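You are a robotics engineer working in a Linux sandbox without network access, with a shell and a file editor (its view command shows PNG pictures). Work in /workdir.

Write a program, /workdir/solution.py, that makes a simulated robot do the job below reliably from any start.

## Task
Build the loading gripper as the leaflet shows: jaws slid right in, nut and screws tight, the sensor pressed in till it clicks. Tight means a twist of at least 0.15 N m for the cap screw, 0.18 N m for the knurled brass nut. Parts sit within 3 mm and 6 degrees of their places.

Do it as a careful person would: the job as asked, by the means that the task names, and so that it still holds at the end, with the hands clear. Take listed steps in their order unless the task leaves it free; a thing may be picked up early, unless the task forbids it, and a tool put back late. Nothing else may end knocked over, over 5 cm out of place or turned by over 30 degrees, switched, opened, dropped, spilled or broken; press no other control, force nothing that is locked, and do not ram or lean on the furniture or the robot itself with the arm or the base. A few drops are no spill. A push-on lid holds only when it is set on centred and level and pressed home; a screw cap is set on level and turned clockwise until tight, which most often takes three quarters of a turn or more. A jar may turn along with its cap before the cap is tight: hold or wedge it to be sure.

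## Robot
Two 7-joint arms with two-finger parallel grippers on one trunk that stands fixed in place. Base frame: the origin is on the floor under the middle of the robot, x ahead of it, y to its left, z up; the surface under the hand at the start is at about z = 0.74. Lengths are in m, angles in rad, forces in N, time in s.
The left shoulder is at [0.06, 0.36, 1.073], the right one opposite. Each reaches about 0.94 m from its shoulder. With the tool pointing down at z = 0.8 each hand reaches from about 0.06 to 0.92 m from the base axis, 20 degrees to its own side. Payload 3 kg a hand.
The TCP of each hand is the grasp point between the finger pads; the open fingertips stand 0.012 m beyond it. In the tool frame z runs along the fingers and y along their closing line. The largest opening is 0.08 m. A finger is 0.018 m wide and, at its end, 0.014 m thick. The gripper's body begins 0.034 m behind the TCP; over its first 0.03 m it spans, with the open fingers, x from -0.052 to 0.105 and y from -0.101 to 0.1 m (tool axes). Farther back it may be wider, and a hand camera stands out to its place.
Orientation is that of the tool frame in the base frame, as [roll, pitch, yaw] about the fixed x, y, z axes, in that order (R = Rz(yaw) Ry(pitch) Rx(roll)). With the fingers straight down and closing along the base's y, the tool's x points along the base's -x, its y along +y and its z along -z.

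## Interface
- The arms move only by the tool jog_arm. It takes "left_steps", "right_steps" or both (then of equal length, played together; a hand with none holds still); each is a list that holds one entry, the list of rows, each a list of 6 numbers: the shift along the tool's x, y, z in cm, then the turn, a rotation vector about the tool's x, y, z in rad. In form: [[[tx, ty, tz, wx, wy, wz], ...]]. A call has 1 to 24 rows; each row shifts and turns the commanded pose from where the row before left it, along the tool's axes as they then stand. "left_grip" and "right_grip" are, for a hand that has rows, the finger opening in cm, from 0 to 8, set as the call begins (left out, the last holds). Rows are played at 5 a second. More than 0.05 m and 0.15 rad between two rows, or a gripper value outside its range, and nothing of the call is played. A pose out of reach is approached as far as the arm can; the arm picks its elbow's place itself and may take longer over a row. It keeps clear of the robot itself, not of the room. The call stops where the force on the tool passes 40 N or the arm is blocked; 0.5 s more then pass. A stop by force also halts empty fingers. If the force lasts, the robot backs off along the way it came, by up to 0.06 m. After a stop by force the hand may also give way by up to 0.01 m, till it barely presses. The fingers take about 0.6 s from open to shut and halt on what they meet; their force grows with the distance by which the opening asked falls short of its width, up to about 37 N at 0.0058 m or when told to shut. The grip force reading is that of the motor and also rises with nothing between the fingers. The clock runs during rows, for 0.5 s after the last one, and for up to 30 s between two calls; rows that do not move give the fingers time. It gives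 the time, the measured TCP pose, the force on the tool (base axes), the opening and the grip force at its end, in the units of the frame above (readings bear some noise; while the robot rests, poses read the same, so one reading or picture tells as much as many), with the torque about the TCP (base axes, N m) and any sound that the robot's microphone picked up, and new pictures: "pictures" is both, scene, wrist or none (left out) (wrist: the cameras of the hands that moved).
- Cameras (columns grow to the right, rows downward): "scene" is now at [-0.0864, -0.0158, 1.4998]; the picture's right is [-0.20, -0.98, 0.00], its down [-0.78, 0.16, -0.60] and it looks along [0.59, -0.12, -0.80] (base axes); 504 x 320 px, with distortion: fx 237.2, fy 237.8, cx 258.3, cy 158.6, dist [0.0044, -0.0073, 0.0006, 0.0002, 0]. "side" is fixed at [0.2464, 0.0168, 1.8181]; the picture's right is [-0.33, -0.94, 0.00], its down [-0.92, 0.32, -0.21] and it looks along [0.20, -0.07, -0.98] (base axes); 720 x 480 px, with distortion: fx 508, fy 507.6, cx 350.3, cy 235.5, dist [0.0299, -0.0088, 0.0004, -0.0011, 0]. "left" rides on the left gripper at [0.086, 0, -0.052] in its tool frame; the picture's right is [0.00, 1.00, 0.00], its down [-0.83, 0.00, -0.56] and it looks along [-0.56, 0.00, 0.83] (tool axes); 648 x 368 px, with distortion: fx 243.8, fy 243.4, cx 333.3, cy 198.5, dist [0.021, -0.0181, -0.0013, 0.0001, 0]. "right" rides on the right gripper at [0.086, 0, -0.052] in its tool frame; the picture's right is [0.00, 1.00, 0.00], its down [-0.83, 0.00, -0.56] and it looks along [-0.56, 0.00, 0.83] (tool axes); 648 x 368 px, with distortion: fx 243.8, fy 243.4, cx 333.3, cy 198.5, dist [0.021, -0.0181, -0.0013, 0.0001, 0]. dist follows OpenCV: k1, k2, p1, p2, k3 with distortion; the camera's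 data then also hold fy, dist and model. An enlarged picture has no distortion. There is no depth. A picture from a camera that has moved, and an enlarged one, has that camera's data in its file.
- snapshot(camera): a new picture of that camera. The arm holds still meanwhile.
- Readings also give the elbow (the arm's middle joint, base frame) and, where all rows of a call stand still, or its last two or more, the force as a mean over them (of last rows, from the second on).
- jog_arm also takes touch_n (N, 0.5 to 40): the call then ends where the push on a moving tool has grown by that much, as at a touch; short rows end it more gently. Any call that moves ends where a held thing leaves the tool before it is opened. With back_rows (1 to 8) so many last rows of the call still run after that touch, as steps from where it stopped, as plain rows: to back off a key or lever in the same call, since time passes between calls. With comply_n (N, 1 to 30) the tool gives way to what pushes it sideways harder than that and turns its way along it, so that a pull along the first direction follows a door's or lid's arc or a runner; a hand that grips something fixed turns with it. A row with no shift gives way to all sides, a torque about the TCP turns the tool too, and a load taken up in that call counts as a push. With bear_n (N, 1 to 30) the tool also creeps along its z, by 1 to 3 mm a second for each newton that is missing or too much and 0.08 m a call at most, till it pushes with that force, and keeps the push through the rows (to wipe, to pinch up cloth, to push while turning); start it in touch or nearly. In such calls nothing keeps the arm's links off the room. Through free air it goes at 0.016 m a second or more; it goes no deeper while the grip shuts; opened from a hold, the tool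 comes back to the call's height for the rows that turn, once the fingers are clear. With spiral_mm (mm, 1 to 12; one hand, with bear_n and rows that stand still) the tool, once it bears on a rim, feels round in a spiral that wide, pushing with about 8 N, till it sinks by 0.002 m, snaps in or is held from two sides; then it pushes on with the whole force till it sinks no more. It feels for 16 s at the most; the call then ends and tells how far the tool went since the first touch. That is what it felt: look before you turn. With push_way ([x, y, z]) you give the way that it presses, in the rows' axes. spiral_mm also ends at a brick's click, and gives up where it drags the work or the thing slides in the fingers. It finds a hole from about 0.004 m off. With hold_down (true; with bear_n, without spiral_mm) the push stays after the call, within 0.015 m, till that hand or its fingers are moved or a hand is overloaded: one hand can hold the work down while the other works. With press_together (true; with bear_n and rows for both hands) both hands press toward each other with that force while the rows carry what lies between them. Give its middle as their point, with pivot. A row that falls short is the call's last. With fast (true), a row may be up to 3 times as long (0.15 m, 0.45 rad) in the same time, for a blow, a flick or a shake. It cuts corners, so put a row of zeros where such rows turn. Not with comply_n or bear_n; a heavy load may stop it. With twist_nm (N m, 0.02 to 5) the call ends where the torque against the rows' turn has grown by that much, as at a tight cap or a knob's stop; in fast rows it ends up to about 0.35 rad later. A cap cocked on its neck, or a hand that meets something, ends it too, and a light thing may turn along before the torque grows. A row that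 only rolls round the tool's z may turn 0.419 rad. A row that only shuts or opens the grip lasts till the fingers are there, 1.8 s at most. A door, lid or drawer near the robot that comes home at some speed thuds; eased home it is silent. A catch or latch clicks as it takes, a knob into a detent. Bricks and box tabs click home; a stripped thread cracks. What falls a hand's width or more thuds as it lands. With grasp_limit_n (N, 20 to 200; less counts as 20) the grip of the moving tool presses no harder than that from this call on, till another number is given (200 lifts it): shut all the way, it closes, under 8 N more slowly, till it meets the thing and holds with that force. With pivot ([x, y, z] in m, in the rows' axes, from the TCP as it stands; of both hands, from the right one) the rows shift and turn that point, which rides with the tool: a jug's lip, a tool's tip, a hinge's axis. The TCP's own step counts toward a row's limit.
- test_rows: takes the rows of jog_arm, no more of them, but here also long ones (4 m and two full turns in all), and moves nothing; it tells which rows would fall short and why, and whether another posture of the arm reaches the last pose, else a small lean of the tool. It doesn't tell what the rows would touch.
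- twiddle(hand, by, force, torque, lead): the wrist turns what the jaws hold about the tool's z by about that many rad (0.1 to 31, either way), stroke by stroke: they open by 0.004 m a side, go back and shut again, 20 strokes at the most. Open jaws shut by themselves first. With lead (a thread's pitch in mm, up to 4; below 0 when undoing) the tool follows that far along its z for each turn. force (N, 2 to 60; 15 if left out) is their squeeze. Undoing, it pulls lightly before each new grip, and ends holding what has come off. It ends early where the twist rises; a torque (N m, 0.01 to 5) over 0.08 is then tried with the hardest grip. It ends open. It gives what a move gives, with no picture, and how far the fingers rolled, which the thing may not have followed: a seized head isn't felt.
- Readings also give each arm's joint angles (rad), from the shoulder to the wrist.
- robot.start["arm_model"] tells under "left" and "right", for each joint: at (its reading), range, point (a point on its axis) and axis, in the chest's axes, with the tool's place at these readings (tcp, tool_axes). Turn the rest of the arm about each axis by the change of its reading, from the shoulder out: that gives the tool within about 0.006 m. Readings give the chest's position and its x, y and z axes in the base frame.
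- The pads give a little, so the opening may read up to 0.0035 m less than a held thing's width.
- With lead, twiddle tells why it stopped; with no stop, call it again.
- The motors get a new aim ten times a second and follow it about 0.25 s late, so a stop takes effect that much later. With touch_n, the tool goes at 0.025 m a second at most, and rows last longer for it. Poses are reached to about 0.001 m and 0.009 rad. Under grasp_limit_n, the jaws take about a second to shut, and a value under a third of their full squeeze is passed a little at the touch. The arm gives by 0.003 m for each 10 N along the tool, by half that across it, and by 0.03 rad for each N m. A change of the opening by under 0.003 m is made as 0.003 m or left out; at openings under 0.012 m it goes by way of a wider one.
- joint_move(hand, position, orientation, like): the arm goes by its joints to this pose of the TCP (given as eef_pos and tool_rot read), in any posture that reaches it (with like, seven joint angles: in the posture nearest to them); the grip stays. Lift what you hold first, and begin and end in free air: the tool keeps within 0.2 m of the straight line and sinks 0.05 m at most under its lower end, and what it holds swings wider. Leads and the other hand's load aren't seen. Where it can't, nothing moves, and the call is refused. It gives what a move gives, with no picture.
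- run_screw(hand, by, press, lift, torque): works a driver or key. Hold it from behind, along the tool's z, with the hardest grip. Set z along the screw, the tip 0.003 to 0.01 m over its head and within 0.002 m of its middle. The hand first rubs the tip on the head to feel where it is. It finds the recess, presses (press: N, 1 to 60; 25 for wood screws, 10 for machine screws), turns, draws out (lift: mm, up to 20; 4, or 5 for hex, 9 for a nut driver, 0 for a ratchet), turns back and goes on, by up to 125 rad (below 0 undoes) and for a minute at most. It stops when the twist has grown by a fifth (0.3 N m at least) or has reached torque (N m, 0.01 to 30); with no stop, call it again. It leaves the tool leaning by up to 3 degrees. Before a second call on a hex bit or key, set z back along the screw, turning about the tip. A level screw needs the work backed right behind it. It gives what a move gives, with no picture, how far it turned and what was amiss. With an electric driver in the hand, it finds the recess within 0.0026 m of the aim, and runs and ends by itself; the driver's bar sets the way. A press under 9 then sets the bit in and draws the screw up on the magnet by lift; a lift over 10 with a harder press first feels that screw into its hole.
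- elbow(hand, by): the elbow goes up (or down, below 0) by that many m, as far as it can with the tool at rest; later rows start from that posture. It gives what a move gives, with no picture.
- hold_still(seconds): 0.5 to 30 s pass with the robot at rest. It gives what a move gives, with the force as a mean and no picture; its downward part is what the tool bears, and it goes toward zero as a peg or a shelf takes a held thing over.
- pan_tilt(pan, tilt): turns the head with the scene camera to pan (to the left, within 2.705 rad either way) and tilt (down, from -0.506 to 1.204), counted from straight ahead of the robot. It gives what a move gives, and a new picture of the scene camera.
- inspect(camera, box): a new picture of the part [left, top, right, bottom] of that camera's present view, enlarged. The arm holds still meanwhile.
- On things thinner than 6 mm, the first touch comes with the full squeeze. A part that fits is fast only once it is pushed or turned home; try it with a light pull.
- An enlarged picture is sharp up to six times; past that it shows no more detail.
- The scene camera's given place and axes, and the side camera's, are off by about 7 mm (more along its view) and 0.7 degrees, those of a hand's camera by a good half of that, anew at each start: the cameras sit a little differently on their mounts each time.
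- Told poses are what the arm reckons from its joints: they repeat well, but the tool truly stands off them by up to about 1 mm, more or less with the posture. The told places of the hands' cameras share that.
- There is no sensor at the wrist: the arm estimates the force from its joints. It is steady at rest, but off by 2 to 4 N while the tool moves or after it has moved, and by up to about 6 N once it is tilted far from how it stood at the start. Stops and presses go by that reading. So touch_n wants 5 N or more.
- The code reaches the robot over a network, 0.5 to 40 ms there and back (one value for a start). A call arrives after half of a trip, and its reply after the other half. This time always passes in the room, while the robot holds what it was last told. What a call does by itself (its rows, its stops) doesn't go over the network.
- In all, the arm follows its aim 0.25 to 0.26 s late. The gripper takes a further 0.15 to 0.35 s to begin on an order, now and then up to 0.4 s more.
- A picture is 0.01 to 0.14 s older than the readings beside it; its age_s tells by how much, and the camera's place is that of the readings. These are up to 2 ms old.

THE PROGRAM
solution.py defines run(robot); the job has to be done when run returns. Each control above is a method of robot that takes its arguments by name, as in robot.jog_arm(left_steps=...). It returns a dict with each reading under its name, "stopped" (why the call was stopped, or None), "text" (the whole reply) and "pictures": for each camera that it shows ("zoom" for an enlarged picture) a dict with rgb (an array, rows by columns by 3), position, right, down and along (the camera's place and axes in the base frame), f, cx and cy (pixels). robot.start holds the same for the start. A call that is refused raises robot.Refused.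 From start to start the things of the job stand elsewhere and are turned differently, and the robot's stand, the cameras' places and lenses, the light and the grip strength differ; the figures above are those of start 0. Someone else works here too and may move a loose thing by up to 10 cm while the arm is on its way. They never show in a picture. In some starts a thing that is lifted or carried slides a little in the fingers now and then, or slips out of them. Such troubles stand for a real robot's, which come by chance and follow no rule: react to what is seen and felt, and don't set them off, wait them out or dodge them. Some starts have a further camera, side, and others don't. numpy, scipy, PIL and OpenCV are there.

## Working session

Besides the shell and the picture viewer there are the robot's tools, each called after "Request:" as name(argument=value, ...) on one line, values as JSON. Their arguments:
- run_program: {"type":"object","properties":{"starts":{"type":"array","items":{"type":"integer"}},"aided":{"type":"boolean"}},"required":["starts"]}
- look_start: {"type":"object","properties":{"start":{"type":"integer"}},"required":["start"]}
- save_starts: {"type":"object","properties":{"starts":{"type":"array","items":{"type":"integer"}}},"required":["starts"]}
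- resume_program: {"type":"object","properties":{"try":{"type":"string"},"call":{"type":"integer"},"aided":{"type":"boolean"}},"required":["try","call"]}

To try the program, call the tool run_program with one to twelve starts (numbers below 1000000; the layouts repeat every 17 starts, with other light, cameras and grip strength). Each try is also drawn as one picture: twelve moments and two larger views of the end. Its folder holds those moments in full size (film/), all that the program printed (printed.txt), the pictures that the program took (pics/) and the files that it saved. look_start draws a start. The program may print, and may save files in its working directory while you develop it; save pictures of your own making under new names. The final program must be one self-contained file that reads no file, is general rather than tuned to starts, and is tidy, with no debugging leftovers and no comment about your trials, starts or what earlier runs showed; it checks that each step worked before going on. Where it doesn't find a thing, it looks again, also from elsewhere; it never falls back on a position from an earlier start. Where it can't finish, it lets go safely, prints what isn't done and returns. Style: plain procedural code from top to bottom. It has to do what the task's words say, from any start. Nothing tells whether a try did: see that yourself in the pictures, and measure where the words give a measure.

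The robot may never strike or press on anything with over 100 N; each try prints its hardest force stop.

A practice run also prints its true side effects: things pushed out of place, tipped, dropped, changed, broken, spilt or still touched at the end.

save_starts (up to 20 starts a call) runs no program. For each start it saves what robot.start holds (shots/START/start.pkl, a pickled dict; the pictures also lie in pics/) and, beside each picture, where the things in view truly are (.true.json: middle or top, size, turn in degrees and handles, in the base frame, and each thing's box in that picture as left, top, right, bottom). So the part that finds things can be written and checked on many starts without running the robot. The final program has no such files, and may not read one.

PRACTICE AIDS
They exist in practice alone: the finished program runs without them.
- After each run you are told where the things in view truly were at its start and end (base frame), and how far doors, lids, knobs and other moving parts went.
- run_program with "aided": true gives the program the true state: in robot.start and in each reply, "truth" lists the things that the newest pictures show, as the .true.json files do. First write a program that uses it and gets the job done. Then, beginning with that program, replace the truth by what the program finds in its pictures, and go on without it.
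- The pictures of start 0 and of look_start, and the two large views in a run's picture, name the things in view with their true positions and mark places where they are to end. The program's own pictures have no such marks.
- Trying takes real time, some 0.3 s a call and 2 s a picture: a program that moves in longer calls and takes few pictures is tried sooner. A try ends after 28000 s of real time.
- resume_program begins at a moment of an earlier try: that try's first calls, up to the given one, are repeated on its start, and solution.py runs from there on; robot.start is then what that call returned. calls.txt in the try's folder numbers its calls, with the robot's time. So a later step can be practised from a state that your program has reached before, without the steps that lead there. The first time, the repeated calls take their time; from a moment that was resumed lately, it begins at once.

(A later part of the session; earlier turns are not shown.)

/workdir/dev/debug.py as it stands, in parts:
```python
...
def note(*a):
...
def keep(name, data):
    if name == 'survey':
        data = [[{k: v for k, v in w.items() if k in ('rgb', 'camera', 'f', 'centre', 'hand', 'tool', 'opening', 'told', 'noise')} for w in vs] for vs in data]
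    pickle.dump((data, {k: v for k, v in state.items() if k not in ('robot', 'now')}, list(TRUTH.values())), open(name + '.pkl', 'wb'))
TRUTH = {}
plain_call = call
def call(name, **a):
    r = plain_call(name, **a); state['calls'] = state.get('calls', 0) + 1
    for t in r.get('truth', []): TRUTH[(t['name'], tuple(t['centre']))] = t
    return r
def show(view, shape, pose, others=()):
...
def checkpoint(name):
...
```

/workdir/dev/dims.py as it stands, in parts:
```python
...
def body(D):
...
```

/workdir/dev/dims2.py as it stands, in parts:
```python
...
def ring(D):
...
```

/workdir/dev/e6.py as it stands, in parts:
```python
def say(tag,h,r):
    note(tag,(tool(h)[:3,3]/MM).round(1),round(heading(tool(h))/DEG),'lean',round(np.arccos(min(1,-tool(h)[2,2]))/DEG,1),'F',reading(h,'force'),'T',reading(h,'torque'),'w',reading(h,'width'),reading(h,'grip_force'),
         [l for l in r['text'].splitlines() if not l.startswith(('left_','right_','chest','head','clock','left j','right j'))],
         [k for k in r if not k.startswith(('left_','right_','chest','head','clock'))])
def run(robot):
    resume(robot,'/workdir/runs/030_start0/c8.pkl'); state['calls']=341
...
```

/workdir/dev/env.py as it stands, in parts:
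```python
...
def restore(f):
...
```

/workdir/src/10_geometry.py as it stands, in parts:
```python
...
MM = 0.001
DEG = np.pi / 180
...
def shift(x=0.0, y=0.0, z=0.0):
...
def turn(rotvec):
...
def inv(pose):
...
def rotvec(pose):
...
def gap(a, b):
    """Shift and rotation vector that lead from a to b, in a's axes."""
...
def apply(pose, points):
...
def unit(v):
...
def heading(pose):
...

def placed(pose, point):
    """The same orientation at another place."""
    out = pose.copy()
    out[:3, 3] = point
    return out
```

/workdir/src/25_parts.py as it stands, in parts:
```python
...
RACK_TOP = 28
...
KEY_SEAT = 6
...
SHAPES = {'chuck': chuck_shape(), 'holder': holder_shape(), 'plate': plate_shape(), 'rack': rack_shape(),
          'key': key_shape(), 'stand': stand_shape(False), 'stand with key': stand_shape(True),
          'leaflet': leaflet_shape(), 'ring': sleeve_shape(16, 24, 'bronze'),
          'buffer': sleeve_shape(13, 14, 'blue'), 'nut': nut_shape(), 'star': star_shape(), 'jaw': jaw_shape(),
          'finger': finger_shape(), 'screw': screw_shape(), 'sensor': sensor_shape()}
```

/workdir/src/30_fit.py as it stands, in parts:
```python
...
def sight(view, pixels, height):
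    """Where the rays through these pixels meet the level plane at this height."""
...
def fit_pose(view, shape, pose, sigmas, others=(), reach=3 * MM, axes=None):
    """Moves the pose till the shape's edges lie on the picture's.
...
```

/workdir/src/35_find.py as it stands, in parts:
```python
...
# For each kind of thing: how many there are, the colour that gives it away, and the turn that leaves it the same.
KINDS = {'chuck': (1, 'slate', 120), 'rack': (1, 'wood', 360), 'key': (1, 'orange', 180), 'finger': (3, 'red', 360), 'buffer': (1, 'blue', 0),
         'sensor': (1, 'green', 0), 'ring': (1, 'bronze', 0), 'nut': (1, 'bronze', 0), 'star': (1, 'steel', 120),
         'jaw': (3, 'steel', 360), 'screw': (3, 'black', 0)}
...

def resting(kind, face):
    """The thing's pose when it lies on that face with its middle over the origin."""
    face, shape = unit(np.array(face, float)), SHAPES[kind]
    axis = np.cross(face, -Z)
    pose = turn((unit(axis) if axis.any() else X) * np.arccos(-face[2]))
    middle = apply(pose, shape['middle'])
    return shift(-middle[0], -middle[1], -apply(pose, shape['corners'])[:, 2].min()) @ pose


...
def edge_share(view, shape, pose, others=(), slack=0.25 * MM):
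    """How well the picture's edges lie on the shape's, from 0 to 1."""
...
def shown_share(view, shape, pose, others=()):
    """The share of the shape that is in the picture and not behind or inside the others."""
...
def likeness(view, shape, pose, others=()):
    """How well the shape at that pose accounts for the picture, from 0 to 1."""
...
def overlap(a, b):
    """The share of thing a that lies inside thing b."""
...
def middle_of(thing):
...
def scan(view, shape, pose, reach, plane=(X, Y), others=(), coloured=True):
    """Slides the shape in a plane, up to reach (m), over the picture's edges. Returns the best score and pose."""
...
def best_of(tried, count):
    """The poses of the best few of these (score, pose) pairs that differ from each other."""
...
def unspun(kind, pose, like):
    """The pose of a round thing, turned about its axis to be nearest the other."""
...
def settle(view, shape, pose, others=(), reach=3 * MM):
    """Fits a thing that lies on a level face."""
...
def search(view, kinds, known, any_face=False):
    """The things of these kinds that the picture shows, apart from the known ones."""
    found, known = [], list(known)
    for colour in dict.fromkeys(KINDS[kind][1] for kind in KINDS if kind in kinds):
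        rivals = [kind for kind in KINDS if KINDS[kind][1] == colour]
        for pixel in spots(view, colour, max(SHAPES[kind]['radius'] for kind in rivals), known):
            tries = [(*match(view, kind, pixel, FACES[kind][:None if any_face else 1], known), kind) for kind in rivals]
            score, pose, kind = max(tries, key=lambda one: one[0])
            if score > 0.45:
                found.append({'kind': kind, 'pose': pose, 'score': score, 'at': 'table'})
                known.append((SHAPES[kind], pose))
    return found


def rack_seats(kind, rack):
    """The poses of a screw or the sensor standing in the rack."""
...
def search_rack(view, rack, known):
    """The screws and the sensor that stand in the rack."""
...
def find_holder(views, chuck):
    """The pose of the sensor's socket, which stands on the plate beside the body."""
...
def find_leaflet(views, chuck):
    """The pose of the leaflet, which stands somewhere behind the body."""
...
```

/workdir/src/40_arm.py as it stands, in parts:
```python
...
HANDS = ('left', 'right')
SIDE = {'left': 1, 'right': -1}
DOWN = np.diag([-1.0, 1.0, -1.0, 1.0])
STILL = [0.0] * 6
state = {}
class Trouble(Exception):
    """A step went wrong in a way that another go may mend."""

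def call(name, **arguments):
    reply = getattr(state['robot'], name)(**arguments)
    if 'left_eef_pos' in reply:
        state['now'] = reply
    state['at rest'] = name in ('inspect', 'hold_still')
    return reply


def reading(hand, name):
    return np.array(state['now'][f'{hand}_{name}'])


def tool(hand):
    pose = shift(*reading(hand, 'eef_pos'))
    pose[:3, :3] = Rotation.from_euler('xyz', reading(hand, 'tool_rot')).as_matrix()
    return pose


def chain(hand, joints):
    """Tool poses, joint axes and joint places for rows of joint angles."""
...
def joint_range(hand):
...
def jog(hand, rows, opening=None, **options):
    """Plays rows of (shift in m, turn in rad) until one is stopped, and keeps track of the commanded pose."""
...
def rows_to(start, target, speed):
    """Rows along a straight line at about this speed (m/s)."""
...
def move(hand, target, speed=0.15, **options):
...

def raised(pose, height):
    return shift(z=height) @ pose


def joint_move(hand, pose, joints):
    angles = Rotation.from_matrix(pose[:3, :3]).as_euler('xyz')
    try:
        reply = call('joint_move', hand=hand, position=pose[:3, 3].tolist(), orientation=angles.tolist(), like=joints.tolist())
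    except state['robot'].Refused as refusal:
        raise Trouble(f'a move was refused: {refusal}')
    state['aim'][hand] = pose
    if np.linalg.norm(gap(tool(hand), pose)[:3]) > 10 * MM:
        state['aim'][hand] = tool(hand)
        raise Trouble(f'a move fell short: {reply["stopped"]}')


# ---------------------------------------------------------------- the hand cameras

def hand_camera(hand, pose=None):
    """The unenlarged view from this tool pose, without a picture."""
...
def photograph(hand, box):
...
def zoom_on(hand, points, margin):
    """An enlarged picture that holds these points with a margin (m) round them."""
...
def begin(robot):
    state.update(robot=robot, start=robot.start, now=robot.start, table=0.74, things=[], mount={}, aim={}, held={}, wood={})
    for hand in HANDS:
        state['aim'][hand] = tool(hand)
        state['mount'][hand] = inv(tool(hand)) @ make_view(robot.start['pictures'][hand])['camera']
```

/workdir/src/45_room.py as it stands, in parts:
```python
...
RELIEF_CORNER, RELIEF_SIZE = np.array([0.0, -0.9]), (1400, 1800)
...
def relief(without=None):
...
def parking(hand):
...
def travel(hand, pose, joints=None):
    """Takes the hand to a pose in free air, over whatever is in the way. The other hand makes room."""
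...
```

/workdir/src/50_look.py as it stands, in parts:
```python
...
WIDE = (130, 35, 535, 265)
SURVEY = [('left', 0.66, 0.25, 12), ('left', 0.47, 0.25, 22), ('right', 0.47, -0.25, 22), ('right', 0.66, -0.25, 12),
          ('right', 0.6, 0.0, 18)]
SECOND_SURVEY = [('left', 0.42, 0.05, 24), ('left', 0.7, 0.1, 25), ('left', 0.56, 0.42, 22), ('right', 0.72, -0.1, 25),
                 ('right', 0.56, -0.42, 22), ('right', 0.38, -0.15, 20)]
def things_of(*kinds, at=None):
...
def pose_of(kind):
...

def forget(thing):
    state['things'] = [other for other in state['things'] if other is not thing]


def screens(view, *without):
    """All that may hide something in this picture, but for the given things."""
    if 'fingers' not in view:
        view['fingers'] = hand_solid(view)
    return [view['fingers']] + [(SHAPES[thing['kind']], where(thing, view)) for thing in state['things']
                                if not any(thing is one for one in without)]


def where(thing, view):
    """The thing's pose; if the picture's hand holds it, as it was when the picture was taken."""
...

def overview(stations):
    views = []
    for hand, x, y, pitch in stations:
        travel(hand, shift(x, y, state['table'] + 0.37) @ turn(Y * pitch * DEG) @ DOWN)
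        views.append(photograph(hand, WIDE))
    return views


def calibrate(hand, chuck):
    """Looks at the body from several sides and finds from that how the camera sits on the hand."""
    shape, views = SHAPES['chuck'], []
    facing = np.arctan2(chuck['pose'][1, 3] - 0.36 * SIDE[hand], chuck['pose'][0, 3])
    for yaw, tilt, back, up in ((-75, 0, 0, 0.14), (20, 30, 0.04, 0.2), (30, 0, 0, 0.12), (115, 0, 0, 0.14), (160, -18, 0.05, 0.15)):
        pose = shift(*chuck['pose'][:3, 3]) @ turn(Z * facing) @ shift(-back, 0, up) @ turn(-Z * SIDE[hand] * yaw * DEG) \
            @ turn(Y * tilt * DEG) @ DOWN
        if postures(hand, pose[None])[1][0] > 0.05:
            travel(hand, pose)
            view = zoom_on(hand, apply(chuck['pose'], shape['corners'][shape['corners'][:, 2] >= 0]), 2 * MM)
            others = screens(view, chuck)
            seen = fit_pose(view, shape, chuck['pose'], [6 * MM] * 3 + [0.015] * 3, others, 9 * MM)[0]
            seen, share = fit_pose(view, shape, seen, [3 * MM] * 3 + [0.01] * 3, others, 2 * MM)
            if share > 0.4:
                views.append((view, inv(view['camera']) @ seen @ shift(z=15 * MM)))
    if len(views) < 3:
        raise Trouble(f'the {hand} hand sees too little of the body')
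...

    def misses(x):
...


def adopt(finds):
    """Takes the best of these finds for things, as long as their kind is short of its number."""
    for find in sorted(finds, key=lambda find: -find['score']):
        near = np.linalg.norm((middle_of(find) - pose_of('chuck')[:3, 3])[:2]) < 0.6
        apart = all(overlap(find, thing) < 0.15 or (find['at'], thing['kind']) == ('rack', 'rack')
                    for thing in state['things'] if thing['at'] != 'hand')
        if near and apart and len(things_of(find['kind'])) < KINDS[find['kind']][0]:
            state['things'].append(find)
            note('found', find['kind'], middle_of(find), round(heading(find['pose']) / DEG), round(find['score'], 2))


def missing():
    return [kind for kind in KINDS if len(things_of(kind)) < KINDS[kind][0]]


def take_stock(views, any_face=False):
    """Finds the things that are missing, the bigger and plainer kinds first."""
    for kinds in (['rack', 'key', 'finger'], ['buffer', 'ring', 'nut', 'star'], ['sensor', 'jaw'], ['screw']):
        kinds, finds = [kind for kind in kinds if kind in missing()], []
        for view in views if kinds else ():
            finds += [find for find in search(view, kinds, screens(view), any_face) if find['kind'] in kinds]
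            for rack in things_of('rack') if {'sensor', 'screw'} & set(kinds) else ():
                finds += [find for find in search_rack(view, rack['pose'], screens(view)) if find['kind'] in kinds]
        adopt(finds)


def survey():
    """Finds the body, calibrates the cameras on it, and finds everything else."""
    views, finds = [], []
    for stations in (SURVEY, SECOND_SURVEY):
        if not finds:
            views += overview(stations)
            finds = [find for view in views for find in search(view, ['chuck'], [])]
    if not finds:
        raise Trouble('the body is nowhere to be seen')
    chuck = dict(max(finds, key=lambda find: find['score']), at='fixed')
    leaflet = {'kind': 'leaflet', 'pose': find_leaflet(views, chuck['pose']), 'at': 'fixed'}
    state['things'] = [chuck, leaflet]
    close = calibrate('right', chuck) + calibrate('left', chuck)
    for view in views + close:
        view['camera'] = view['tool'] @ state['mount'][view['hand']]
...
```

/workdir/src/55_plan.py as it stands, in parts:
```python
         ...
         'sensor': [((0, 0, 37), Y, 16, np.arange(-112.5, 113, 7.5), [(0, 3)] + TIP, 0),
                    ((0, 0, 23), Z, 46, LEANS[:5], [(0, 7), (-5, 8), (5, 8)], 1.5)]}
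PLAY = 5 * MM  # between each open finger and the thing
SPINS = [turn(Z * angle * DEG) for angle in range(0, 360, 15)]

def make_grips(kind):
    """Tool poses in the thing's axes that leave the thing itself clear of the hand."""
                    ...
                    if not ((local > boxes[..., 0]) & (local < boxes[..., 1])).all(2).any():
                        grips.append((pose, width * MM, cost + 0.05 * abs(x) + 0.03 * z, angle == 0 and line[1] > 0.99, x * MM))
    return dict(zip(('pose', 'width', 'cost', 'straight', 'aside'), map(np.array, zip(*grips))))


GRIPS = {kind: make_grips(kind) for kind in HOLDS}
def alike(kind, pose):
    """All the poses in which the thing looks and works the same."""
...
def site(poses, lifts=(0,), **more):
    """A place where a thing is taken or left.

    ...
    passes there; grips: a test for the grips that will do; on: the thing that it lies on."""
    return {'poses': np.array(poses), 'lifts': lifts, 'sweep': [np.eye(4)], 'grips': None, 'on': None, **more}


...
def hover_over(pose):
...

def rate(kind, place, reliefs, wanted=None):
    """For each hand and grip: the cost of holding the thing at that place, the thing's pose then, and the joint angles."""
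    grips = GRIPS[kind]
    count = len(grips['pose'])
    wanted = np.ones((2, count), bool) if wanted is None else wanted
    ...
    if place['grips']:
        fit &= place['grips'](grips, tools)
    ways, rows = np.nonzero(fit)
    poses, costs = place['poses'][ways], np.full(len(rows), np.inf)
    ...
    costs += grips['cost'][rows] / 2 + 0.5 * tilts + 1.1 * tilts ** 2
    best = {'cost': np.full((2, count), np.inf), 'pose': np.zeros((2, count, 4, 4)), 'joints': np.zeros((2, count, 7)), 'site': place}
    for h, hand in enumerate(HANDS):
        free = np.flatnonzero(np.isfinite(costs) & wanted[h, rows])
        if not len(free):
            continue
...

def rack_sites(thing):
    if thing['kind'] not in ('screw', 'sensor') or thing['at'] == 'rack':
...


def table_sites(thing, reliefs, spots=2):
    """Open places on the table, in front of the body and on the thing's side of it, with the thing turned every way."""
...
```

```bash
cd /workdir; mkdir -p old; cp -r src old/src_a; python3 - <<'E'
import re
def sub(f,a,b,n=1):
    s=open(f).read(); assert a in s,(f,a); open(f,'w').write(s.replace(a,b) if n==0 else s.replace(a,b,n))
def cut(f,a,b,new):
    s=open(f).read(); i=s.index(a); j=s.index(b,i) if b else len(s); open(f,'w').write(s[:i]+new+s[j:])
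f='src/10_geometry.py'
cut(f,'def placed(',None,'''def placed(pose, point):
    """The same orientation at another place."""
    out = pose.copy()
    out[:3, 3] = point
    return out


def raised(pose, height):
    return shift(z=height) @ pose


def lean(a, b):
    """The angle between the z axes of two poses."""
    return np.arccos(np.clip(a[:3, 2] @ b[:3, 2], -1, 1))


def levelled(pose, like):
    """The pose at the height and with the lean of the other."""
    return placed(turn(Z * heading(pose @ inv(like))) @ like, [*pose[:2, 3], like[2, 3]])
''')
f='src/35_find.py'
cut(f,"KINDS = {","\n\ndef resting",'''KINDS = {'chuck': (1, 'slate', 120), 'rack': (1, 'wood', 360), 'stand with key': (1, 'orange', 180), 'key': (0, 'orange', 360),
         'finger': (3, 'red', 360), 'buffer': (1, 'blue', 0), 'sensor': (1, 'green', 0), 'ring': (1, 'bronze', 0),
         'nut': (1, 'bronze', 0), 'star': (1, 'steel', 120), 'stand': (0, 'steel', 90), 'jaw': (3, 'steel', 360),
         'screw': (3, 'black', 0)}
# The faces on which each kind can lie, as directions in its own axes; the usual one comes first.
FACES = {'chuck': [-Z], 'rack': [-Z], 'stand with key': [-Z], 'stand': [-Z], 'key': [(0, 1, -0.061)],
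         'finger': [-Z, Y, -Y, -X, (0.7, 0, 0.71)], 'buffer': [-Z, X], 'ring': [-Z, X], 'nut': [-Z, X], 'star': [-Z, Z],
         'jaw': [-Z, (0, 1, 0.18), (0, -1, 0.18), X, (-0.15, 0, 1)],
         'sensor': [(1, 0, 0.077), (1, 0, -0.183), Z], 'screw': [(1, 0, -0.166), Z]}
''')
sub(f,"rivals = [kind for kind in KINDS if KINDS[kind][1] == colour]","rivals = [kind for kind in missing() if KINDS[kind][1] == colour]")
f='src/40_arm.py'
cut(f,"def call(","def reading(",'''def call(name, **arguments):
    """Every order to the robot goes through here, so that a thing that leaves the fingers is noticed at once."""
    try:
        reply = getattr(state['robot'], name)(**arguments)
    except state['robot'].Refused as refusal:
        raise Trouble(f'the robot refused {name}: {refusal}')
    if 'left_eef_pos' in reply:
        state['now'] = reply
    state['at rest'] = name in ('inspect', 'hold_still')
    for hand in [hand for hand in state['held'] if reading(hand, 'width') < 2.5 * MM]:
        thing, hold = state['held'].pop(hand)
        thing['pose'] = tool(hand) @ hold
        forget(thing)
        raise Trouble(f'the {thing["kind"]} slipped out of the {hand} hand')
    return reply


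''')
cut(f,"def raised(","# ---------------------------------------------------------------- the hand cameras",'''def joint_move(hand, pose, joints):
    angles = Rotation.from_matrix(pose[:3, :3]).as_euler('xyz')
    reply = call('joint_move', hand=hand, position=pose[:3, 3].tolist(), orientation=angles.tolist(), like=joints.tolist())
    if np.linalg.norm(gap(tool(hand), pose)[:3]) > 10 * MM:
        raise Trouble(f'a move fell short: {reply["stopped"]}')
    state['aim'][hand] = pose


''')
sub(f,"things=[], mount={}, aim={}, held={}, wood={})","things=[], mount={}, aim={}, held={}, wood={},\n                 lost=[{'kind': kind, 'near': None} for kind in KINDS for _ in range(KINDS[kind][0])])")
f='src/50_look.py'
cut(f,"def forget(","def screens(",'''def forget(thing):
    """Notes a thing as lost, with all that stands in it."""
    inside = [other for other in state['things'] if other['at'] == thing['kind']]
    kinds = ['stand with key'] if thing['kind'] == 'stand' and inside else [one['kind'] for one in [thing] + inside]
    state['things'] = [other for other in state['things'] if other is not thing and other['at'] != thing['kind']]
    state['lost'] += [{'kind': kind, 'near': middle_of(thing)} for kind in kinds]


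def missing():
    return [kind for kind in KINDS if any(lost['kind'] == kind for lost in state['lost'])]


''')
cut(f,"def adopt(",None,'''def adopt(finds):
    """Takes the best of these finds for things, as long as one of their kind is lost."""
    for find in sorted(finds, key=lambda find: -find['score']):
        near = np.linalg.norm((middle_of(find) - pose_of('chuck')[:3, 3])[:2]) < 0.7
        apart = all(overlap(find, thing) < 0.15 or find['at'] == thing['kind'] for thing in state['things'] if thing['at'] != 'hand')
        if near and apart and find['kind'] in missing():
            note('found', find['kind'], middle_of(find), round(heading(find['pose']) / DEG), round(find['score'], 2))
            state['lost'].pop([lost['kind'] for lost in state['lost']].index(find['kind']))
            state['things'].append(find)
            if find['kind'] == 'stand with key':
                find['kind'], state['key at first'] = 'stand', raised(find['pose'], KEY_SEAT * MM)
                state['things'].append({'kind': 'key', 'pose': state['key at first'], 'at': 'stand'})


def take_stock(views, any_face=False):
    """Finds the things that are missing, the bigger and plainer kinds first."""
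    for kinds in (['rack', 'stand with key', 'key', 'finger'], ['buffer', 'ring', 'nut', 'star', 'stand'], ['sensor', 'jaw'], ['screw']):
        kinds, finds = [kind for kind in kinds if kind in missing()], []
        for view in views if kinds else ():
            finds += [find for find in search(view, kinds, screens(view), any_face) if find['kind'] in kinds]
            for rack in things_of('rack') if {'sensor', 'screw'} & set(kinds) else ():
                finds += [find for find in search_rack(view, rack['pose'], screens(view)) if find['kind'] in kinds]
        adopt(finds)


def stations_round(point):
    """Places from which to see what lies round this point."""
    x, y = np.clip(point[:2], (0.36, -0.55), (0.78, 0.55))
    near, far = HANDS if y > 0 else HANDS[::-1]
    return [(near, x, y, 20), (far if abs(y) < 0.2 else near, x - 0.05, y - 0.12 * SIDE[near], 20), (near, x - 0.08, y + 0.1 * SIDE[near], 10)]


def look_again(thoroughly):
    """Looks for the lost things where they last were and, if asked, everywhere else."""
    stations = [station for lost in state['lost'] if lost['near'] is not None for station in stations_round(lost['near'])]
    for lost in state['lost']:
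        lost['near'] = None
    for station in stations + (SECOND_SURVEY + SURVEY) * thoroughly:
        if state['lost']:
            views = overview([station])
            take_stock(views, any_face=True)
            keep(f'look{state["calls"]}', views)


def survey():
    """Finds the body, calibrates the cameras on it, and finds everything else."""
    views, finds = [], []
    for stations in (SURVEY, SECOND_SURVEY):
        if not finds:
            views += overview(stations)
            finds = [find for view in views for find in search(view, ['chuck'], [])]
    if not finds:
        raise Trouble('the body is nowhere to be seen')
    chuck = dict(max(finds, key=lambda find: find['score']), at='fixed')
    leaflet = {'kind': 'leaflet', 'pose': find_leaflet(views, chuck['pose']), 'at': 'fixed'}
    state['things'] = [chuck, leaflet]
    close = calibrate('right', chuck) + calibrate('left', chuck)
    for view in views + close:
        view['camera'] = view['tool'] @ state['mount'][view['hand']]
    holder = find_holder(views[-1:] + close, chuck['pose'])
    state['things'] += [{'kind': kind, 'pose': holder, 'at': 'fixed'} for kind in ('holder', 'plate')]
    state['lost'] = [lost for lost in state['lost'] if lost['kind'] != 'chuck']
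    keep('survey', (views, close))
    take_stock(views)
    take_stock(views, any_face=True)
    look_again(thoroughly=True)
''')
cut(f,"def overview(","def calibrate(",'''def overview(stations):
    views = []
    for hand, x, y, pitch in stations:
        try:
            travel(hand, shift(x, y, state['table'] + 0.37) @ turn(Y * pitch * DEG) @ DOWN)
            views.append(photograph(hand, WIDE))
        except Trouble as trouble:
            print(f'One view is left out: {trouble}.')
            state['aim'] = {hand: tool(hand) for hand in HANDS}
    return views


''')
f='src/55_plan.py'
sub(f,"""[(0, 7), (-5, 8), (5, 8)], 1.5)]}""","""[(0, 7), (-5, 8), (5, 8)], 1.5)],
         'key': [((0, 0, 95.4), Y, 17.8, (0,), [(0, 3)], 0), ((0, 0, 95.4), X, 71.6, range(-90, 91, 15), [(0, 7)], 3)]}""")
sub(f,"grips.append((pose, width * MM, cost + 0.05 * abs(x) + 0.03 * z, angle == 0 and line[1] > 0.99, x * MM))","grips.append((pose, width * MM, cost + 0.05 * abs(x) + 0.03 * z))")
sub(f,"""    return dict(zip(('pose', 'width', 'cost', 'straight', 'aside'), map(np.array, zip(*grips))))
""","""    return grip_table(grips)
""")
sub(f,"def make_grips(","""def grip_table(grips):
    return dict(zip(('pose', 'width', 'cost'), map(np.array, zip(*grips))))


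def make_grips(""")
sub(f,"""passes there; grips: a test for the grips that will do; on: the thing that it lies on.\"\"\"""","""passes there; centred: whether the thing's axis has to be the tool's; on: the thing that takes it;
    entry: how far it goes into or over that; at: what it then counts as.\"\"\"""")
sub(f,"'grips': None, 'on': None","'centred': False, 'on': None")
sub(f,"""def rate(kind, place, reliefs, wanted=None):""","""def rate(grips, place, reliefs, hands=HANDS):""")
cut(f,"    grips = GRIPS[kind]\n","    ways, rows = np.nonzero(fit)",'''    count, tools = len(grips['pose']), place['poses'][:, None] @ grips['pose']
    fit = (tools[..., 2, 2] < -np.cos(77 * DEG)) & (np.abs(tools[..., 2, 1]) < 0.2)
    if place['centred']:
        aside = np.linalg.norm(np.cross(grips['pose'][:, :3, 3], grips['pose'][:, :3, 2]), axis=1)
        fit &= (grips['pose'][:, 2, 2] < -np.cos(3 * DEG)) & (aside < 2.5 * MM)
''')
sub(f,"""        free = np.flatnonzero(np.isfinite(costs) & wanted[h, rows])
        if not len(free):""","""        free = np.flatnonzero(np.isfinite(costs))
        if hand not in hands or not len(free):""")
sub(f,"""    best = {'cost': np.full((2, count), np.inf), 'pose': np.zeros((2, count, 4, 4)), 'joints': np.zeros((2, count, 7)), 'site': place}
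""","""    best = {'cost': np.full((2, count), np.inf), 'pose': np.zeros((2, count, 4, 4)), 'joints': np.zeros((2, count, 7)), 'site': place}
""")
cut(f,"def rack_sites(","def table_sites(",'''def stand_site():
    if not things_of('stand'):
        raise Trouble('the key\\'s stand is nowhere to be seen')
    pose = placed(state['key at first'], apply(pose_of('stand'), Z * KEY_SEAT * MM))
    return site([pose], (0.5,), on=things_of('stand')[0], at='stand', entry=(40 - KEY_SEAT) * MM)


def upright_sites(thing):
    """The free holes in which the thing can be stood up, to be taken anew."""
    if thing['kind'] == 'key':
        return [stand_site()] if things_of('stand') and thing['at'] != 'stand' else []
    if thing['kind'] not in ('screw', 'sensor') or thing['at'] == 'rack':
        return []
    return [site(alike(thing['kind'], seat), (0.5, 4, 7, 9, 11), on=rack, at='rack', entry=(RACK_TOP * MM + state['table'] - seat[2, 3]))
            for rack in things_of('rack') for seat in rack_seats(thing['kind'], rack['pose'])
            if all(np.linalg.norm((other['pose'] - seat)[:2, 3]) > 10 * MM for other in things_of('screw', 'sensor', at='rack'))]


def open_spot(aim, radius, reliefs):
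    """A place on the table before the body with room for a thing of that radius, near the aim."""
    room = cv2.distanceTransform(np.uint8(reliefs[0] == 0), cv2.DIST_L2, 3) * MM
    grid = np.stack(np.meshgrid(np.arange(-0.19, 0.03, 0.01), np.arange(-0.32, 0.33, 0.01)), -1).reshape(-1, 2) + pose_of('chuck')[:2, 3]
    room = room[tuple(np.int32((grid - RELIEF_CORNER) / MM).T)] - radius
    return grid[np.argmax(np.minimum(room, 0.06) - 0.2 * np.linalg.norm(grid - aim, axis=1))]


''')
cut(f,"def table_sites(",None,'''def table_sites(thing, pose, reliefs):
    """Open places on the table, in the middle and on the thing's side, with the thing turned every way."""
    kind, sites = thing['kind'], []
    usual = apply(turn(rotvec(pose)), unit(np.array(FACES[kind][0], float)))[2] < -0.98
    for aim in ((0.47, 0), (0.48, 0.22 * np.sign(pose[1, 3]))):
        spot = open_spot(aim, SHAPES[kind]['radius'], reliefs)
        for face in FACES[kind][:1 if usual or kind not in ('jaw', 'finger') else 4]:
            rest = resting(kind, face)
            for yaw in range(0, max(KINDS[kind][2] if abs(rest[2, 2]) > 0.999 else 360, 1), 60):
                sites.append(site(alike(kind, shift(*spot, state['table']) @ turn(Z * yaw * DEG) @ rest), (0.3,), at='table', entry=0))
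    return sites


def leg_to(rating, grips, h, g):
    return {'hand': HANDS[h], 'grip': grips['pose'][g], 'width': grips['width'][g], 'site': rating['site'],
            'to': rating['pose'][h, g], 'to joints': rating['joints'][h, g]}


def plan(thing, goal, effort):
    """The first leg of the cheapest way to the goal, or None. Effort 0: directly; 1: also by way of holes; 2: of the table."""
    kind, reliefs = thing['kind'], relief(thing)
    grips = GRIPS[kind]
    start = rate(grips, site(alike(kind, thing['pose'])), reliefs)
    start['cost'] += [[0.3 * (np.linalg.norm(gap(tool(hand), parking(hand))[:3]) < 0.05)] for hand in HANDS]
    for hand, tried in thing.get('tried', []):
        start['cost'][HANDS.index(hand)] += 1.5 * (np.linalg.norm((grips['pose'] - tried)[:, :3, :3], axis=(1, 2)) < 0.5)
    places = [goal] + (upright_sites(thing) if effort > 0 else []) + (table_sites(thing, thing['pose'], reliefs) if effort > 1 else [])
    ends, togo = [rate(grips, place, reliefs) for place in places], [0.0] + [np.inf] * (len(places) - 1)
    for _ in range(3):
        togo = [0.0] + [min(np.min(a['cost'] + b['cost']) + 3 + rest for b, rest in zip(ends, togo)) for a in ends[1:]]
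    totals = np.array([start['cost'] + end['cost'] + rest for end, rest in zip(ends, togo)])
    i, h, g = np.unravel_index(totals.argmin(), totals.shape)
    if np.isfinite(totals.min()):
        return {**leg_to(ends[i], grips, h, g), 'thing': thing, 'cost': totals.min(), 'from': start['pose'][h, g],
                'from joints': start['joints'][h, g]}


def choose_leg(kind, goal):
    """The first leg for whichever loose thing of this kind is the easiest to bring to the goal."""
    for effort, enough in enumerate((5, 12, np.inf)):
        legs = [plan(thing, goal, effort) for thing in things_of(kind) if thing['at'] != 'fitted']
        leg = min(filter(None, legs), key=lambda leg: leg['cost'], default=None)
        if leg and leg['cost'] < enough:
            note('plan', kind, leg['hand'], 'to', leg['site']['at'], round(leg['cost'], 2), middle_of(leg['thing']),
                 'tilts', [round(np.arccos(min(1, -(leg[e] @ leg['grip'])[2, 2])) / DEG) for e in ('from', 'to')], 'grip', leg['grip'][:3, 3] / MM)
            return leg
    raise Trouble(f'no hand can take a {kind} to its place')


def onward_leg(hand, goals):
    """The leg for a thing as it sits in the hand: to a goal, else to a place where it can be taken anew; or None."""
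    thing, hold = state['held'][hand]
    grips, reliefs = grip_table([(inv(hold), reading(hand, 'width') + 0.5 * MM, 0)]), relief()
    for places in (goals, upright_sites(thing), table_sites(thing, tool(hand) @ hold, reliefs)):
        best = min((rate(grips, place, reliefs, [hand]) for place in places), key=lambda rating: rating['cost'].min(), default=None)
        if best and np.isfinite(best['cost'].min()):
            note('onward', thing['kind'], hand, 'to', best['site']['at'], round(best['cost'].min(), 2))
            return leg_to(best, grips, HANDS.index(hand), 0)


def go_over(poses, height, width=0.0, without=None, **more):
    """Takes the hand that does it most easily to that height over one of these tool poses. Returns the hand and the pose."""
    rating = rate(grip_table([(np.eye(4), width, 0)]), site(poses, **more), relief(without))
    costs = rating['cost'][:, 0] + [0.5 * (np.linalg.norm(gap(tool(hand), parking(hand))[:3]) < 0.05) for hand in HANDS]
    if not np.isfinite(costs.min()):
        raise Trouble('no hand can get there')
    h = costs.argmin()
    travel(HANDS[h], raised(rating['pose'][h, 0], height), rating['joints'][h, 0])
    return HANDS[h], rating['pose'][h, 0]
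''')
E
cat > src/60_carry.py <<'E'


# ---------------------------------------------------------------- measuring from near by

def close_up(hand, thing, margin=8 * MM, pose=None):
    return zoom_on(hand, apply(thing['pose'] if pose is None else pose, SHAPES[thing['kind']]['corners']), margin)


def resight_body(hand):
    """Measures the body afresh with this hand's camera; all that sits on it follows."""
    chuck, shape = things_of('chuck')[0], SHAPES['chuck']
    view = zoom_on(hand, apply(chuck['pose'], shape['corners'][shape['corners'][:, 2] >= 0]), 0)
    seen, share = fit_pose(view, shape, chuck['pose'], [1 * MM, 1 * MM, 1 * MM, 1e-5, 1e-5, 0.005], screens(view, chuck), 2.5 * MM)
    note('  body', gap(chuck['pose'], seen) / MM, round(share, 2))
    if share > 0.35:
        change = seen @ inv(chuck['pose'])
        for thing in state['things']:
            if thing['at'] == 'fitted' or thing['kind'] in ('chuck', 'holder', 'plate'):
                thing['pose'] = change @ thing['pose']
    return seen


def still_there(view, thing):
    shape, others = SHAPES[thing['kind']], screens(view, thing)
    if shown_share(view, shape, thing['pose'], others) < 0.85:
        return True
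    starts = (thing['pose'], scan(view, shape, thing['pose'], 7 * MM, others=others)[1])
    return any(likeness(view, shape, settle(view, shape, start, others), others) > 0.25 for start in starts)


def review(hand):
    """Looks whether the loose things near the hand are still where they were."""
    view = photograph(hand, WIDE)
    near = [thing for thing in state['things'] if thing['at'] == 'table' and np.linalg.norm((thing['pose'] - tool(hand))[:2, 3]) < 0.22]
    gone = [thing for thing in near if not still_there(view, thing) and not still_there(close_up(hand, thing, 15 * MM), thing)]
    for thing in gone:
        show(view, SHAPES[thing['kind']], thing['pose'])
        forget(thing)
    if gone:
        raise Trouble(f'the {gone[0]["kind"]} has been moved')


def sight_loose(hand, thing):
    """Measures a loose thing. Returns the move that leads from its old pose to the new."""
    view, shape = close_up(hand, thing), SHAPES[thing['kind']]
    others = screens(view, thing)
    starts = [thing['pose'], scan(view, shape, thing['pose'], 6 * MM, others=others, coloured=False)[1]]
    poses = [settle(view, shape, settle(view, shape, start, others), others, 1 * MM) for start in starts]
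    score, seen = max(((edge_share(view, shape, pose, others), pose) for pose in poses), key=lambda pair: pair[0])
    if abs(seen[2, 2]) > 0.99:
        seen = unspun(thing['kind'], seen, thing['pose'])
    note('  sight', thing['kind'], gap(thing['pose'], seen) / MM, round(score, 2))
    show(view, shape, seen, others)
    if score < 0.35:
        forget(next((base for base in things_of(thing['at'])), thing))
        raise Trouble(f'the {thing["kind"]} is not where it was')
    change, thing['pose'] = seen @ inv(thing['pose']), seen
    return change


def sight_held(hand):
    """Measures how the held thing sits in the fingers."""
    thing, hold = state['held'][hand]
    shape = SHAPES[thing['kind']]
    view = close_up(hand, thing, 7 * MM, tool(hand) @ hold)
    others, pads, pose = screens(view, thing), view['tool'] @ shift(z=7 * MM), view['tool'] @ hold

    def fitted(start):
        seen = fit_pose(view, shape, start, [2 * MM, 0.3 * MM, 2 * MM, 0.01, 0.06, 0.01], others, 1 * MM, pads)[0]
        return edge_share(view, shape, seen, others) - 8 * np.linalg.norm(gap(pads, seen @ inv(pose) @ pads)[:3]), seen
    score, seen = fitted(pose)
    first = score
    if score < 0.8:
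        tried = [scan(view, shape, pads @ turn(Y * angle * DEG) @ inv(pads) @ pose, 9 * MM, pads[:3, [0, 2]].T, others, False)
                 for angle in range(-30, 31, 3)]
        score, seen = max([(score, seen)] + [fitted(start) for start in best_of(tried, 4)], key=lambda pair: pair[0])
    seen = unspun(thing['kind'], seen, pose)
    note('  held', gap(pads, seen @ inv(pose) @ pads) / MM, round(first, 2), round(score, 2), reading(hand, 'width') / MM)
    show(view, shape, seen, others)
    if score < 0.35:
        thing['puts'] = np.inf
        raise Trouble(f'it is not clear how the {thing["kind"]} sits in the fingers')
    state['held'][hand] = (thing, inv(view['tool']) @ seen)


def sight_base(hand, base):
    """Measures the thing that is to take the held one. Returns its pose."""
    if base['at'] in ('fixed', 'fitted'):
        seen = resight_body(hand)
        if base['kind'] == 'chuck':
            return seen
    view = close_up(hand, base, 5 * MM)
    shape, others, loose = SHAPES[base['kind']], screens(view, base), base['at'] == 'table'
    starts = [base['pose'], scan(view, shape, base['pose'], 5 * MM, others=others, coloured=False)[1]]
    poses = [fit_pose(view, shape, start, [1 * MM, 1 * MM, (1 if loose else 0.3) * MM, 0.002, 0.002, 0.02], others, 2 * MM)[0]
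             for start in starts]
    score, seen = max(((edge_share(view, shape, pose, others) - 0.05 * i, pose) for i, pose in enumerate(poses)), key=lambda pair: pair[0])
    note('  base', base['kind'], gap(base['pose'], seen) / MM, round(score, 2))
    show(view, shape, seen, others)
    if score < 0.3:
        if loose:
            forget(base)
        raise Trouble(f'the {base["kind"]} is not where it was')
    base['pose'] = levelled(seen, base['pose'])
    return seen


def sight_fitted(hand, thing):
    """Measures a thing on the body. Returns its pose and how well that agrees with the picture."""
    resight_body(hand)
    view, shape = close_up(hand, thing, 10 * MM), SHAPES[thing['kind']]
    others, outward = screens(view, thing), unit(np.cross(Z, thing['pose'][:3, 1]))
    starts = [thing['pose'], scan(view, shape, thing['pose'], 9 * MM, (outward, Z), others, False)[1]]
    poses = [unspun(thing['kind'], fit_pose(view, shape, start, [2 * MM] * 3 + [0.01, 0.01, 0.1], others, 2.5 * MM)[0], start)
             for start in starts]
    score, seen = max(((edge_share(view, shape, pose, others) - 0.08 * i, pose) for i, pose in enumerate(poses)), key=lambda pair: pair[0])
    note('  fitted', thing['kind'], gap(thing['pose'], seen) / MM, round(score, 2))
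    show(view, shape, seen, others)
    return seen, score


def look_at(thing):
    """Brings a camera to look at a thing on the body from outside. Returns the hand."""
    point = middle_of(thing)
    out = point - pose_of('chuck')[:3, 3]
    yaws = np.arctan2(out[1], out[0]) + np.pi + np.arange(-30, 31, 15) * DEG if np.linalg.norm(out[:2]) > 0.02 else np.arange(12) * 30 * DEG
    height = max(point[2] + 0.08, pose_of('chuck')[2, 3] + 0.115)
    hand = go_over([shift(*point[:2], height) @ turn(Z * yaw) @ DOWN for yaw in yaws], 0, 0.06)[0]
    if reading(hand, 'width') < 0.055:
        grip(hand, 0.06)
    return hand


def sits(thing, seen, score):
    off = gap(thing['pose'], seen)
    return score > 0.35 and np.linalg.norm(off[:2]) < 2.2 * MM and abs(off[2]) < 2.5 * MM and np.linalg.norm(off[3:]) < 5 * DEG


def confirm(hand, thing):
    """Checks that a thing that has been fitted sits in its place; if not, it counts as loose again."""
    seen, score = sight_fitted(hand, thing)
    if not sits(thing, seen, score):
        seen, score = sight_fitted(look_at(thing), thing)
    if sits(thing, seen, score) or (thing['kind'] == 'jaw' and score > 0.35 and abs(gap(thing['pose'], seen)[2]) < 2.5 * MM):
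        thing['pose'] = levelled(seen, thing['pose'])
        return
    thing.update(pose=seen, at='table')
    if score < 0.5:
        forget(thing)
    raise Trouble(f'the {thing["kind"]} does not sit in its place')


# ---------------------------------------------------------------- taking and leaving things

def arrive(hand, target, speed=0.1, **options):
    """A straight move in free air."""
    for _ in range(3):
        reply = move(hand, target, speed, **options)
        if reply['stopped']:
            raise Trouble(f'the {hand} hand met something: {reply["stopped"]}')
        miss = gap(tool(hand), target)
        note('  arrive', _, miss / MM)
        if np.linalg.norm(miss[:3]) < 1.1 * MM + speed / 100 and np.linalg.norm(miss[3:]) < 0.011:
            return
        state['aim'][hand] = tool(hand)
        options.pop('opening', None)
    if np.linalg.norm(miss[:3]) > 2.5 * MM:
        raise Trouble(f'the {hand} hand cannot get there')


def creep(hand, target, speed, force=8.0):
    """A slow straight move that ends at a touch. Returns how far the hand stayed short of the target.

    The force reading drifts as the arm moves, so a touch counts only if the hand is held up a second time."""
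    for _ in range(2):
        reply = move(hand, target, speed, touch_n=force)
        short = np.linalg.norm(gap(tool(hand), target)[:3])
        note('  creep', gap(tool(hand), target) / MM, reading(hand, 'force'), (reply['stopped'] or '')[:60], heard(reply))
        if not reply['stopped'] or short < 2 * MM:
            break
        speed = min(speed, 0.006)
    return short


def grip(hand, opening, squeeze=200):
    jog(hand, [STILL], opening, grasp_limit_n=squeeze)
    return float(reading(hand, 'width'))


def heard(reply):
    return str(reply.get('sound', '')) + ' '.join(line for line in reply['text'].splitlines() if 'sound' in line.lower() or 'click' in line.lower())


def take(leg):
    thing, hand, pose = leg['thing'], leg['hand'], leg['from']
    thing.setdefault('tried', []).append((hand, leg['grip']))
    travel(hand, hover_over(pose @ leg['grip']), leg['from joints'])
    if reading(hand, 'width') < 0.055:
        grip(hand, 0.06)
    review(hand)
    pose = sight_loose(hand, thing) @ pose
    tip = apply(pose @ leg['grip'], [(x, 0, 12 * MM) for x in (-9 * MM, 9 * MM)])[:, 2].min()
    over = apply(pose, SHAPES[thing['kind']]['corners'])[:, 2].max() + 8 * MM - tip
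    arrive(hand, raised(pose @ leg['grip'], over), 0.15, opening=leg['width'] + 2 * PLAY)
    pose = sight_loose(hand, thing) @ pose
    grasp = pose @ leg['grip']
    arrive(hand, raised(grasp, over - 4 * MM), 0.03)
    if creep(hand, raised(grasp, 3 * MM), 0.025) > 2 * MM or creep(hand, grasp, 0.005) > 2 * MM:
        raise Trouble(f'the fingers came down on something by the {thing["kind"]}')
    aside = gap(tool(hand), grasp)[:3] * [1, 0, 1]
    width = grip(hand, 0, 20 if thing['kind'] == 'buffer' else 200)
    note('  grip', width / MM, reading(hand, 'grip_force'), reading(hand, 'force'))
    if not leg['width'] - 4 * MM < width < leg['width'] + 1.5 * MM:
        raise Trouble(f'the fingers missed the {thing["kind"]}')
    state['held'][hand] = (thing, shift(*aside) @ inv(leg['grip']))
    thing.update(at='hand', puts=0)
    lifted = raised(grasp, 0.02)
    jog(hand, rows_to(state['aim'][hand], lifted, 0.035) + rows_to(lifted, hover_over(grasp), 0.1))
    sight_held(hand)


def let_go(hand, pose, at):
    """Opens the fingers on a thing that then rests at this pose, and draws the hand up."""
    thing = state['held'].pop(hand)[0]
    thing.update(pose=pose, at=at)
    grip(hand, reading(hand, 'width') + 2 * PLAY + 1 * MM)
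    move(hand, raised(tool(hand), 0.02), 0.05)
    move(hand, hover_over(tool(hand)), 0.15, opening=0.06)


def has_slid(leg):
    slide = gap(np.eye(4), shift(z=-7 * MM) @ state['held'][leg['hand']][1] @ leg['grip'] @ shift(z=7 * MM))
    return np.linalg.norm(slide[:3]) > 2 * MM or np.linalg.norm(slide[3:]) > 4 * DEG


def bring(leg):
    """Carries the held thing over its place and measures both. Returns the thing's pose for letting go, and at rest."""
    hand, place = leg['hand'], leg['site']
    base = place['on']['pose'] if place['on'] else np.eye(4)
    local, lift = inv(base) @ leg['to'], leg['to'][2, 3] - place['poses'][0][2, 3]
    travel(hand, raised(leg['to'] @ leg['grip'], max(place['entry'] - lift, 0) + place.get('above', 0.045)), leg['to joints'])
    if place['on']:
        base = sight_base(hand, place['on'])
    else:
        review(hand)
    sight_held(hand)
    if has_slid(leg):
        raise Trouble('it has slid in the fingers')
    return base @ local, raised(base @ local, -lift)


def downward(hand):
    return (-tool(hand)[2, :3]).tolist()


def enter(hand, mouth, depth):
    """Takes the held thing that far into or over what takes it, feeling for the way if it lands on the rim.

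    mouth is the tool's pose when the two just meet. Returns the sideways shift that the tool was led by."""
    arrive(hand, raised(mouth, 2.5 * MM), 0.04)
    if creep(hand, raised(mouth, -depth), 0.005, 8) > depth - 2.5 * MM:
        reply = jog(hand, [STILL] * 3, bear_n=9, spiral_mm=3.5, push_way=downward(hand))
        note('  spiral', (tool(hand) - mouth)[:3, 3] / MM, reply['text'].splitlines()[-1])
        if mouth[2, 3] - tool(hand)[2, 3] < 2.5 * MM:
            raise Trouble('it does not go in')
    aside = (tool(hand) - mouth)[:2, 3]
    return shift(*aside * (np.linalg.norm(aside) > 0.7 * MM))


def lower(leg):
    """Sets the held thing down or puts it over or into what takes it."""
    hand, (pose, rest) = leg['hand'], bring(leg)
    back = inv(state['held'][hand][1])
    mouth, end = raised(rest, leg['site']['entry']) @ back, pose @ back
    way = mouth[2, 3] - end[2, 3]
    if way > 4 * MM:
        end = enter(hand, mouth, min(way, 6 * MM)) @ end
    else:
        arrive(hand, raised(end, 4 * MM), 0.04)
    if way > 12 * MM and creep(hand, raised(end, 3 * MM), 0.02, 12) > 3 * MM:
        raise Trouble('it does not go down')
    if tool(hand)[2, 3] > end[2, 3] + 0.5 * MM and creep(hand, end, 0.005, 8) > 2.5 * MM:
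        raise Trouble('it does not go home')
    let_go(hand, rest, leg['site']['at'])


def put_down(hand):
    """Lays the held thing on an open part of the table by touch, however it sits in the fingers."""
    thing, hold = state['held'][hand]
    spot = open_spot((0.47, 0.15 * SIDE[hand]), SHAPES[thing['kind']]['radius'], relief())
    reach = np.linalg.norm(apply(hold, SHAPES[thing['kind']]['corners']), axis=1).max()
    pose = shift(*spot, state['table'] + 13 * MM) @ DOWN
    travel(hand, raised(pose, reach + 0.04))
    creep(hand, pose, 0.012, 6)
    let_go(hand, tool(hand) @ hold, 'table')
    forget(thing)


def lift_clear(hand):
    """Draws a hand straight up from whatever it was doing; it lets go of what does not come along."""
    state['aim'][hand] = tool(hand)
    thing, hold = state['held'].get(hand, (None, np.eye(4)))
    if min(tool(hand)[2, 3], (tool(hand) @ hold)[2, 3] + 0.03) > state['table'] + 0.165:
        return
    if thing and creep(hand, raised(tool(hand), 0.025), 0.015, 12) > 5 * MM:
        let_go(hand, tool(hand) @ hold, 'table')
        return
    if not thing and reading(hand, 'grip_force') > 10 and reading(hand, 'width') > 2.5 * MM:
        grip(hand, reading(hand, 'width') + 2 * PLAY)
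    move(hand, hover_over(tool(hand)), 0.08)


def persist(tries, step, *arguments):
    """Does a step; after a trouble it lifts the hands, looks for what is lost and has another go."""
    for attempt in range(tries):
        try:
            for hand in HANDS if attempt else ():
                lift_clear(hand)
            look_again(thoroughly=False)
            return step(*arguments)
        except Trouble as trouble:
            print(f'Trouble: {trouble}.')
            note('TROUBLE', trouble)
    raise Trouble(f'{tries} goes have failed')


def next_leg(kind, goal):
    """Sees to it that a thing of this kind is in a hand, and returns the leg that it goes next."""
    for hand, (thing, _) in list(state['held'].items()):
        if thing['puts'] < np.inf:
            sight_held(hand)
            leg = onward_leg(hand, [goal] if thing['puts'] < 3 and thing['kind'] == kind else [])
            if leg and thing['puts'] < 5:
                return leg
        put_down(hand)
    if all(thing['at'] == 'fitted' for thing in things_of(kind)):
        look_again(thoroughly=True)
    if all(thing['at'] == 'fitted' for thing in things_of(kind)):
        raise Trouble(f'a {kind} is nowhere to be seen')
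    leg = choose_leg(kind, goal)
    take(leg)
    return next_leg(kind, goal) if has_slid(leg) else leg


def carry(kind, place, put):
    """Takes a thing of this kind to its place, by way of others if it has to be taken anew, and fits it by put."""
    for _ in range(5):
        goal = place()
        leg = next_leg(kind, goal)
        thing = state['held'][leg['hand']][0]
        thing['puts'] += 1
        if leg['site'] is goal:
            put(leg)
            if thing['at'] == 'fitted':
                confirm(leg['hand'], thing)
            thing.update(puts=0, tried=[])
            return thing
        lower(leg)
    raise Trouble(f'the {kind} does not get to its place')


def deliver(kind, place, put=lower):
    return persist(8, carry, kind, place, put)
E
cat > src/70_steps.py <<'E'


# ---------------------------------------------------------------- the steps of the leaflet
# Heights are in mm over the floor of the slots, or over the foot of the part that takes the next.

POST_TOP, JAW_OUT, NUT_START, NUT_HOME, SCREW_START, SCREW_HOME, SENSOR_HOME = 50.5, 42, 59, 51, -0.5, -7.5, 35
PITCH = 1.25
NUT_TWIST, SCREW_TWIST = 0.26, 0.45  # well over what counts as tight, since the arm only estimates the twist


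def slot(i):
    return pose_of('chuck') @ turn(Z * 120 * i * DEG)


def on_slot(kind, i):
    """The fitted thing of this kind on a slot."""
    return max(things_of(kind, at='fitted'), key=lambda thing: (inv(slot(i)) @ thing['pose'])[0, 3])


def post_site(kind, height, lifts):
    poses = [slot(0) @ shift(z=height * MM) @ turn(Z * np.pi / 3) @ spin for spin in SPINS[::8 if kind == 'star' else 1]]
    return site(poses, lifts, on=things_of('chuck')[0], at='fitted', entry=(POST_TOP - height) * MM)


def fit_ring():
    deliver('ring', lambda: post_site('ring', 0, (0.5, 4, 6, 8, 10)))


def slide_in(leg):
    """Sets the held jaw's nose on the ledge and slides it along its slot to the ring."""
    hand, pose = leg['hand'], bring(leg)[0]
    back = inv(state['held'][hand][1])
    arrive(hand, pose @ shift(51 * MM, 0, 3 * MM) @ back, 0.05)
    creep(hand, pose @ shift(51 * MM, 0, -0.3 * MM) @ back, 0.005)
    for out, speed in ((40, 0.007), (22, 0.02), (3, 0.02), (-1.5, 0.004)):
        if creep(hand, pose @ shift(out * MM, 0, -0.3 * MM) @ back, speed, 14 if out > 0 else 10) > 3.5 * MM:
            move(hand, pose @ shift(53 * MM) @ back, 0.02)
            raise Trouble('the jaw sticks in its slot')
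    let_go(hand, pose, 'fitted')


def push_jaw(i):
    """Pushes a jaw that stands out of its place in again with the shut fingers, and checks it."""
    jaw = on_slot('jaw', i)
    riders = [thing for thing in things_of('jaw', 'finger', 'screw', at='fitted') if (inv(slot(i)) @ thing['pose'])[0, 3] > 0]
    shown = next((thing for thing in riders if thing['kind'] == 'finger'), jaw)
    for _ in range(3):
        out = (inv(slot(i)) @ shown['pose'])[0, 3] - (JAW_OUT + 6 * (shown is not jaw)) * MM
        note('jaw', i, 'out', out / MM)
        if out < 1.2 * MM:
            return
        behind = slot(i) @ shift((JAW_OUT + 26 + 9 + 4) * MM + out, 0, (17 + 12) * MM)
        hand, pose = go_over([behind @ turn(Z * yaw) @ DOWN for yaw in (0, np.pi)], 0.07)
        arrive(hand, raised(pose, 0.03), opening=0)
        if creep(hand, pose, 0.02) > 2 * MM:
            raise Trouble('the fingers do not get behind the jaw')
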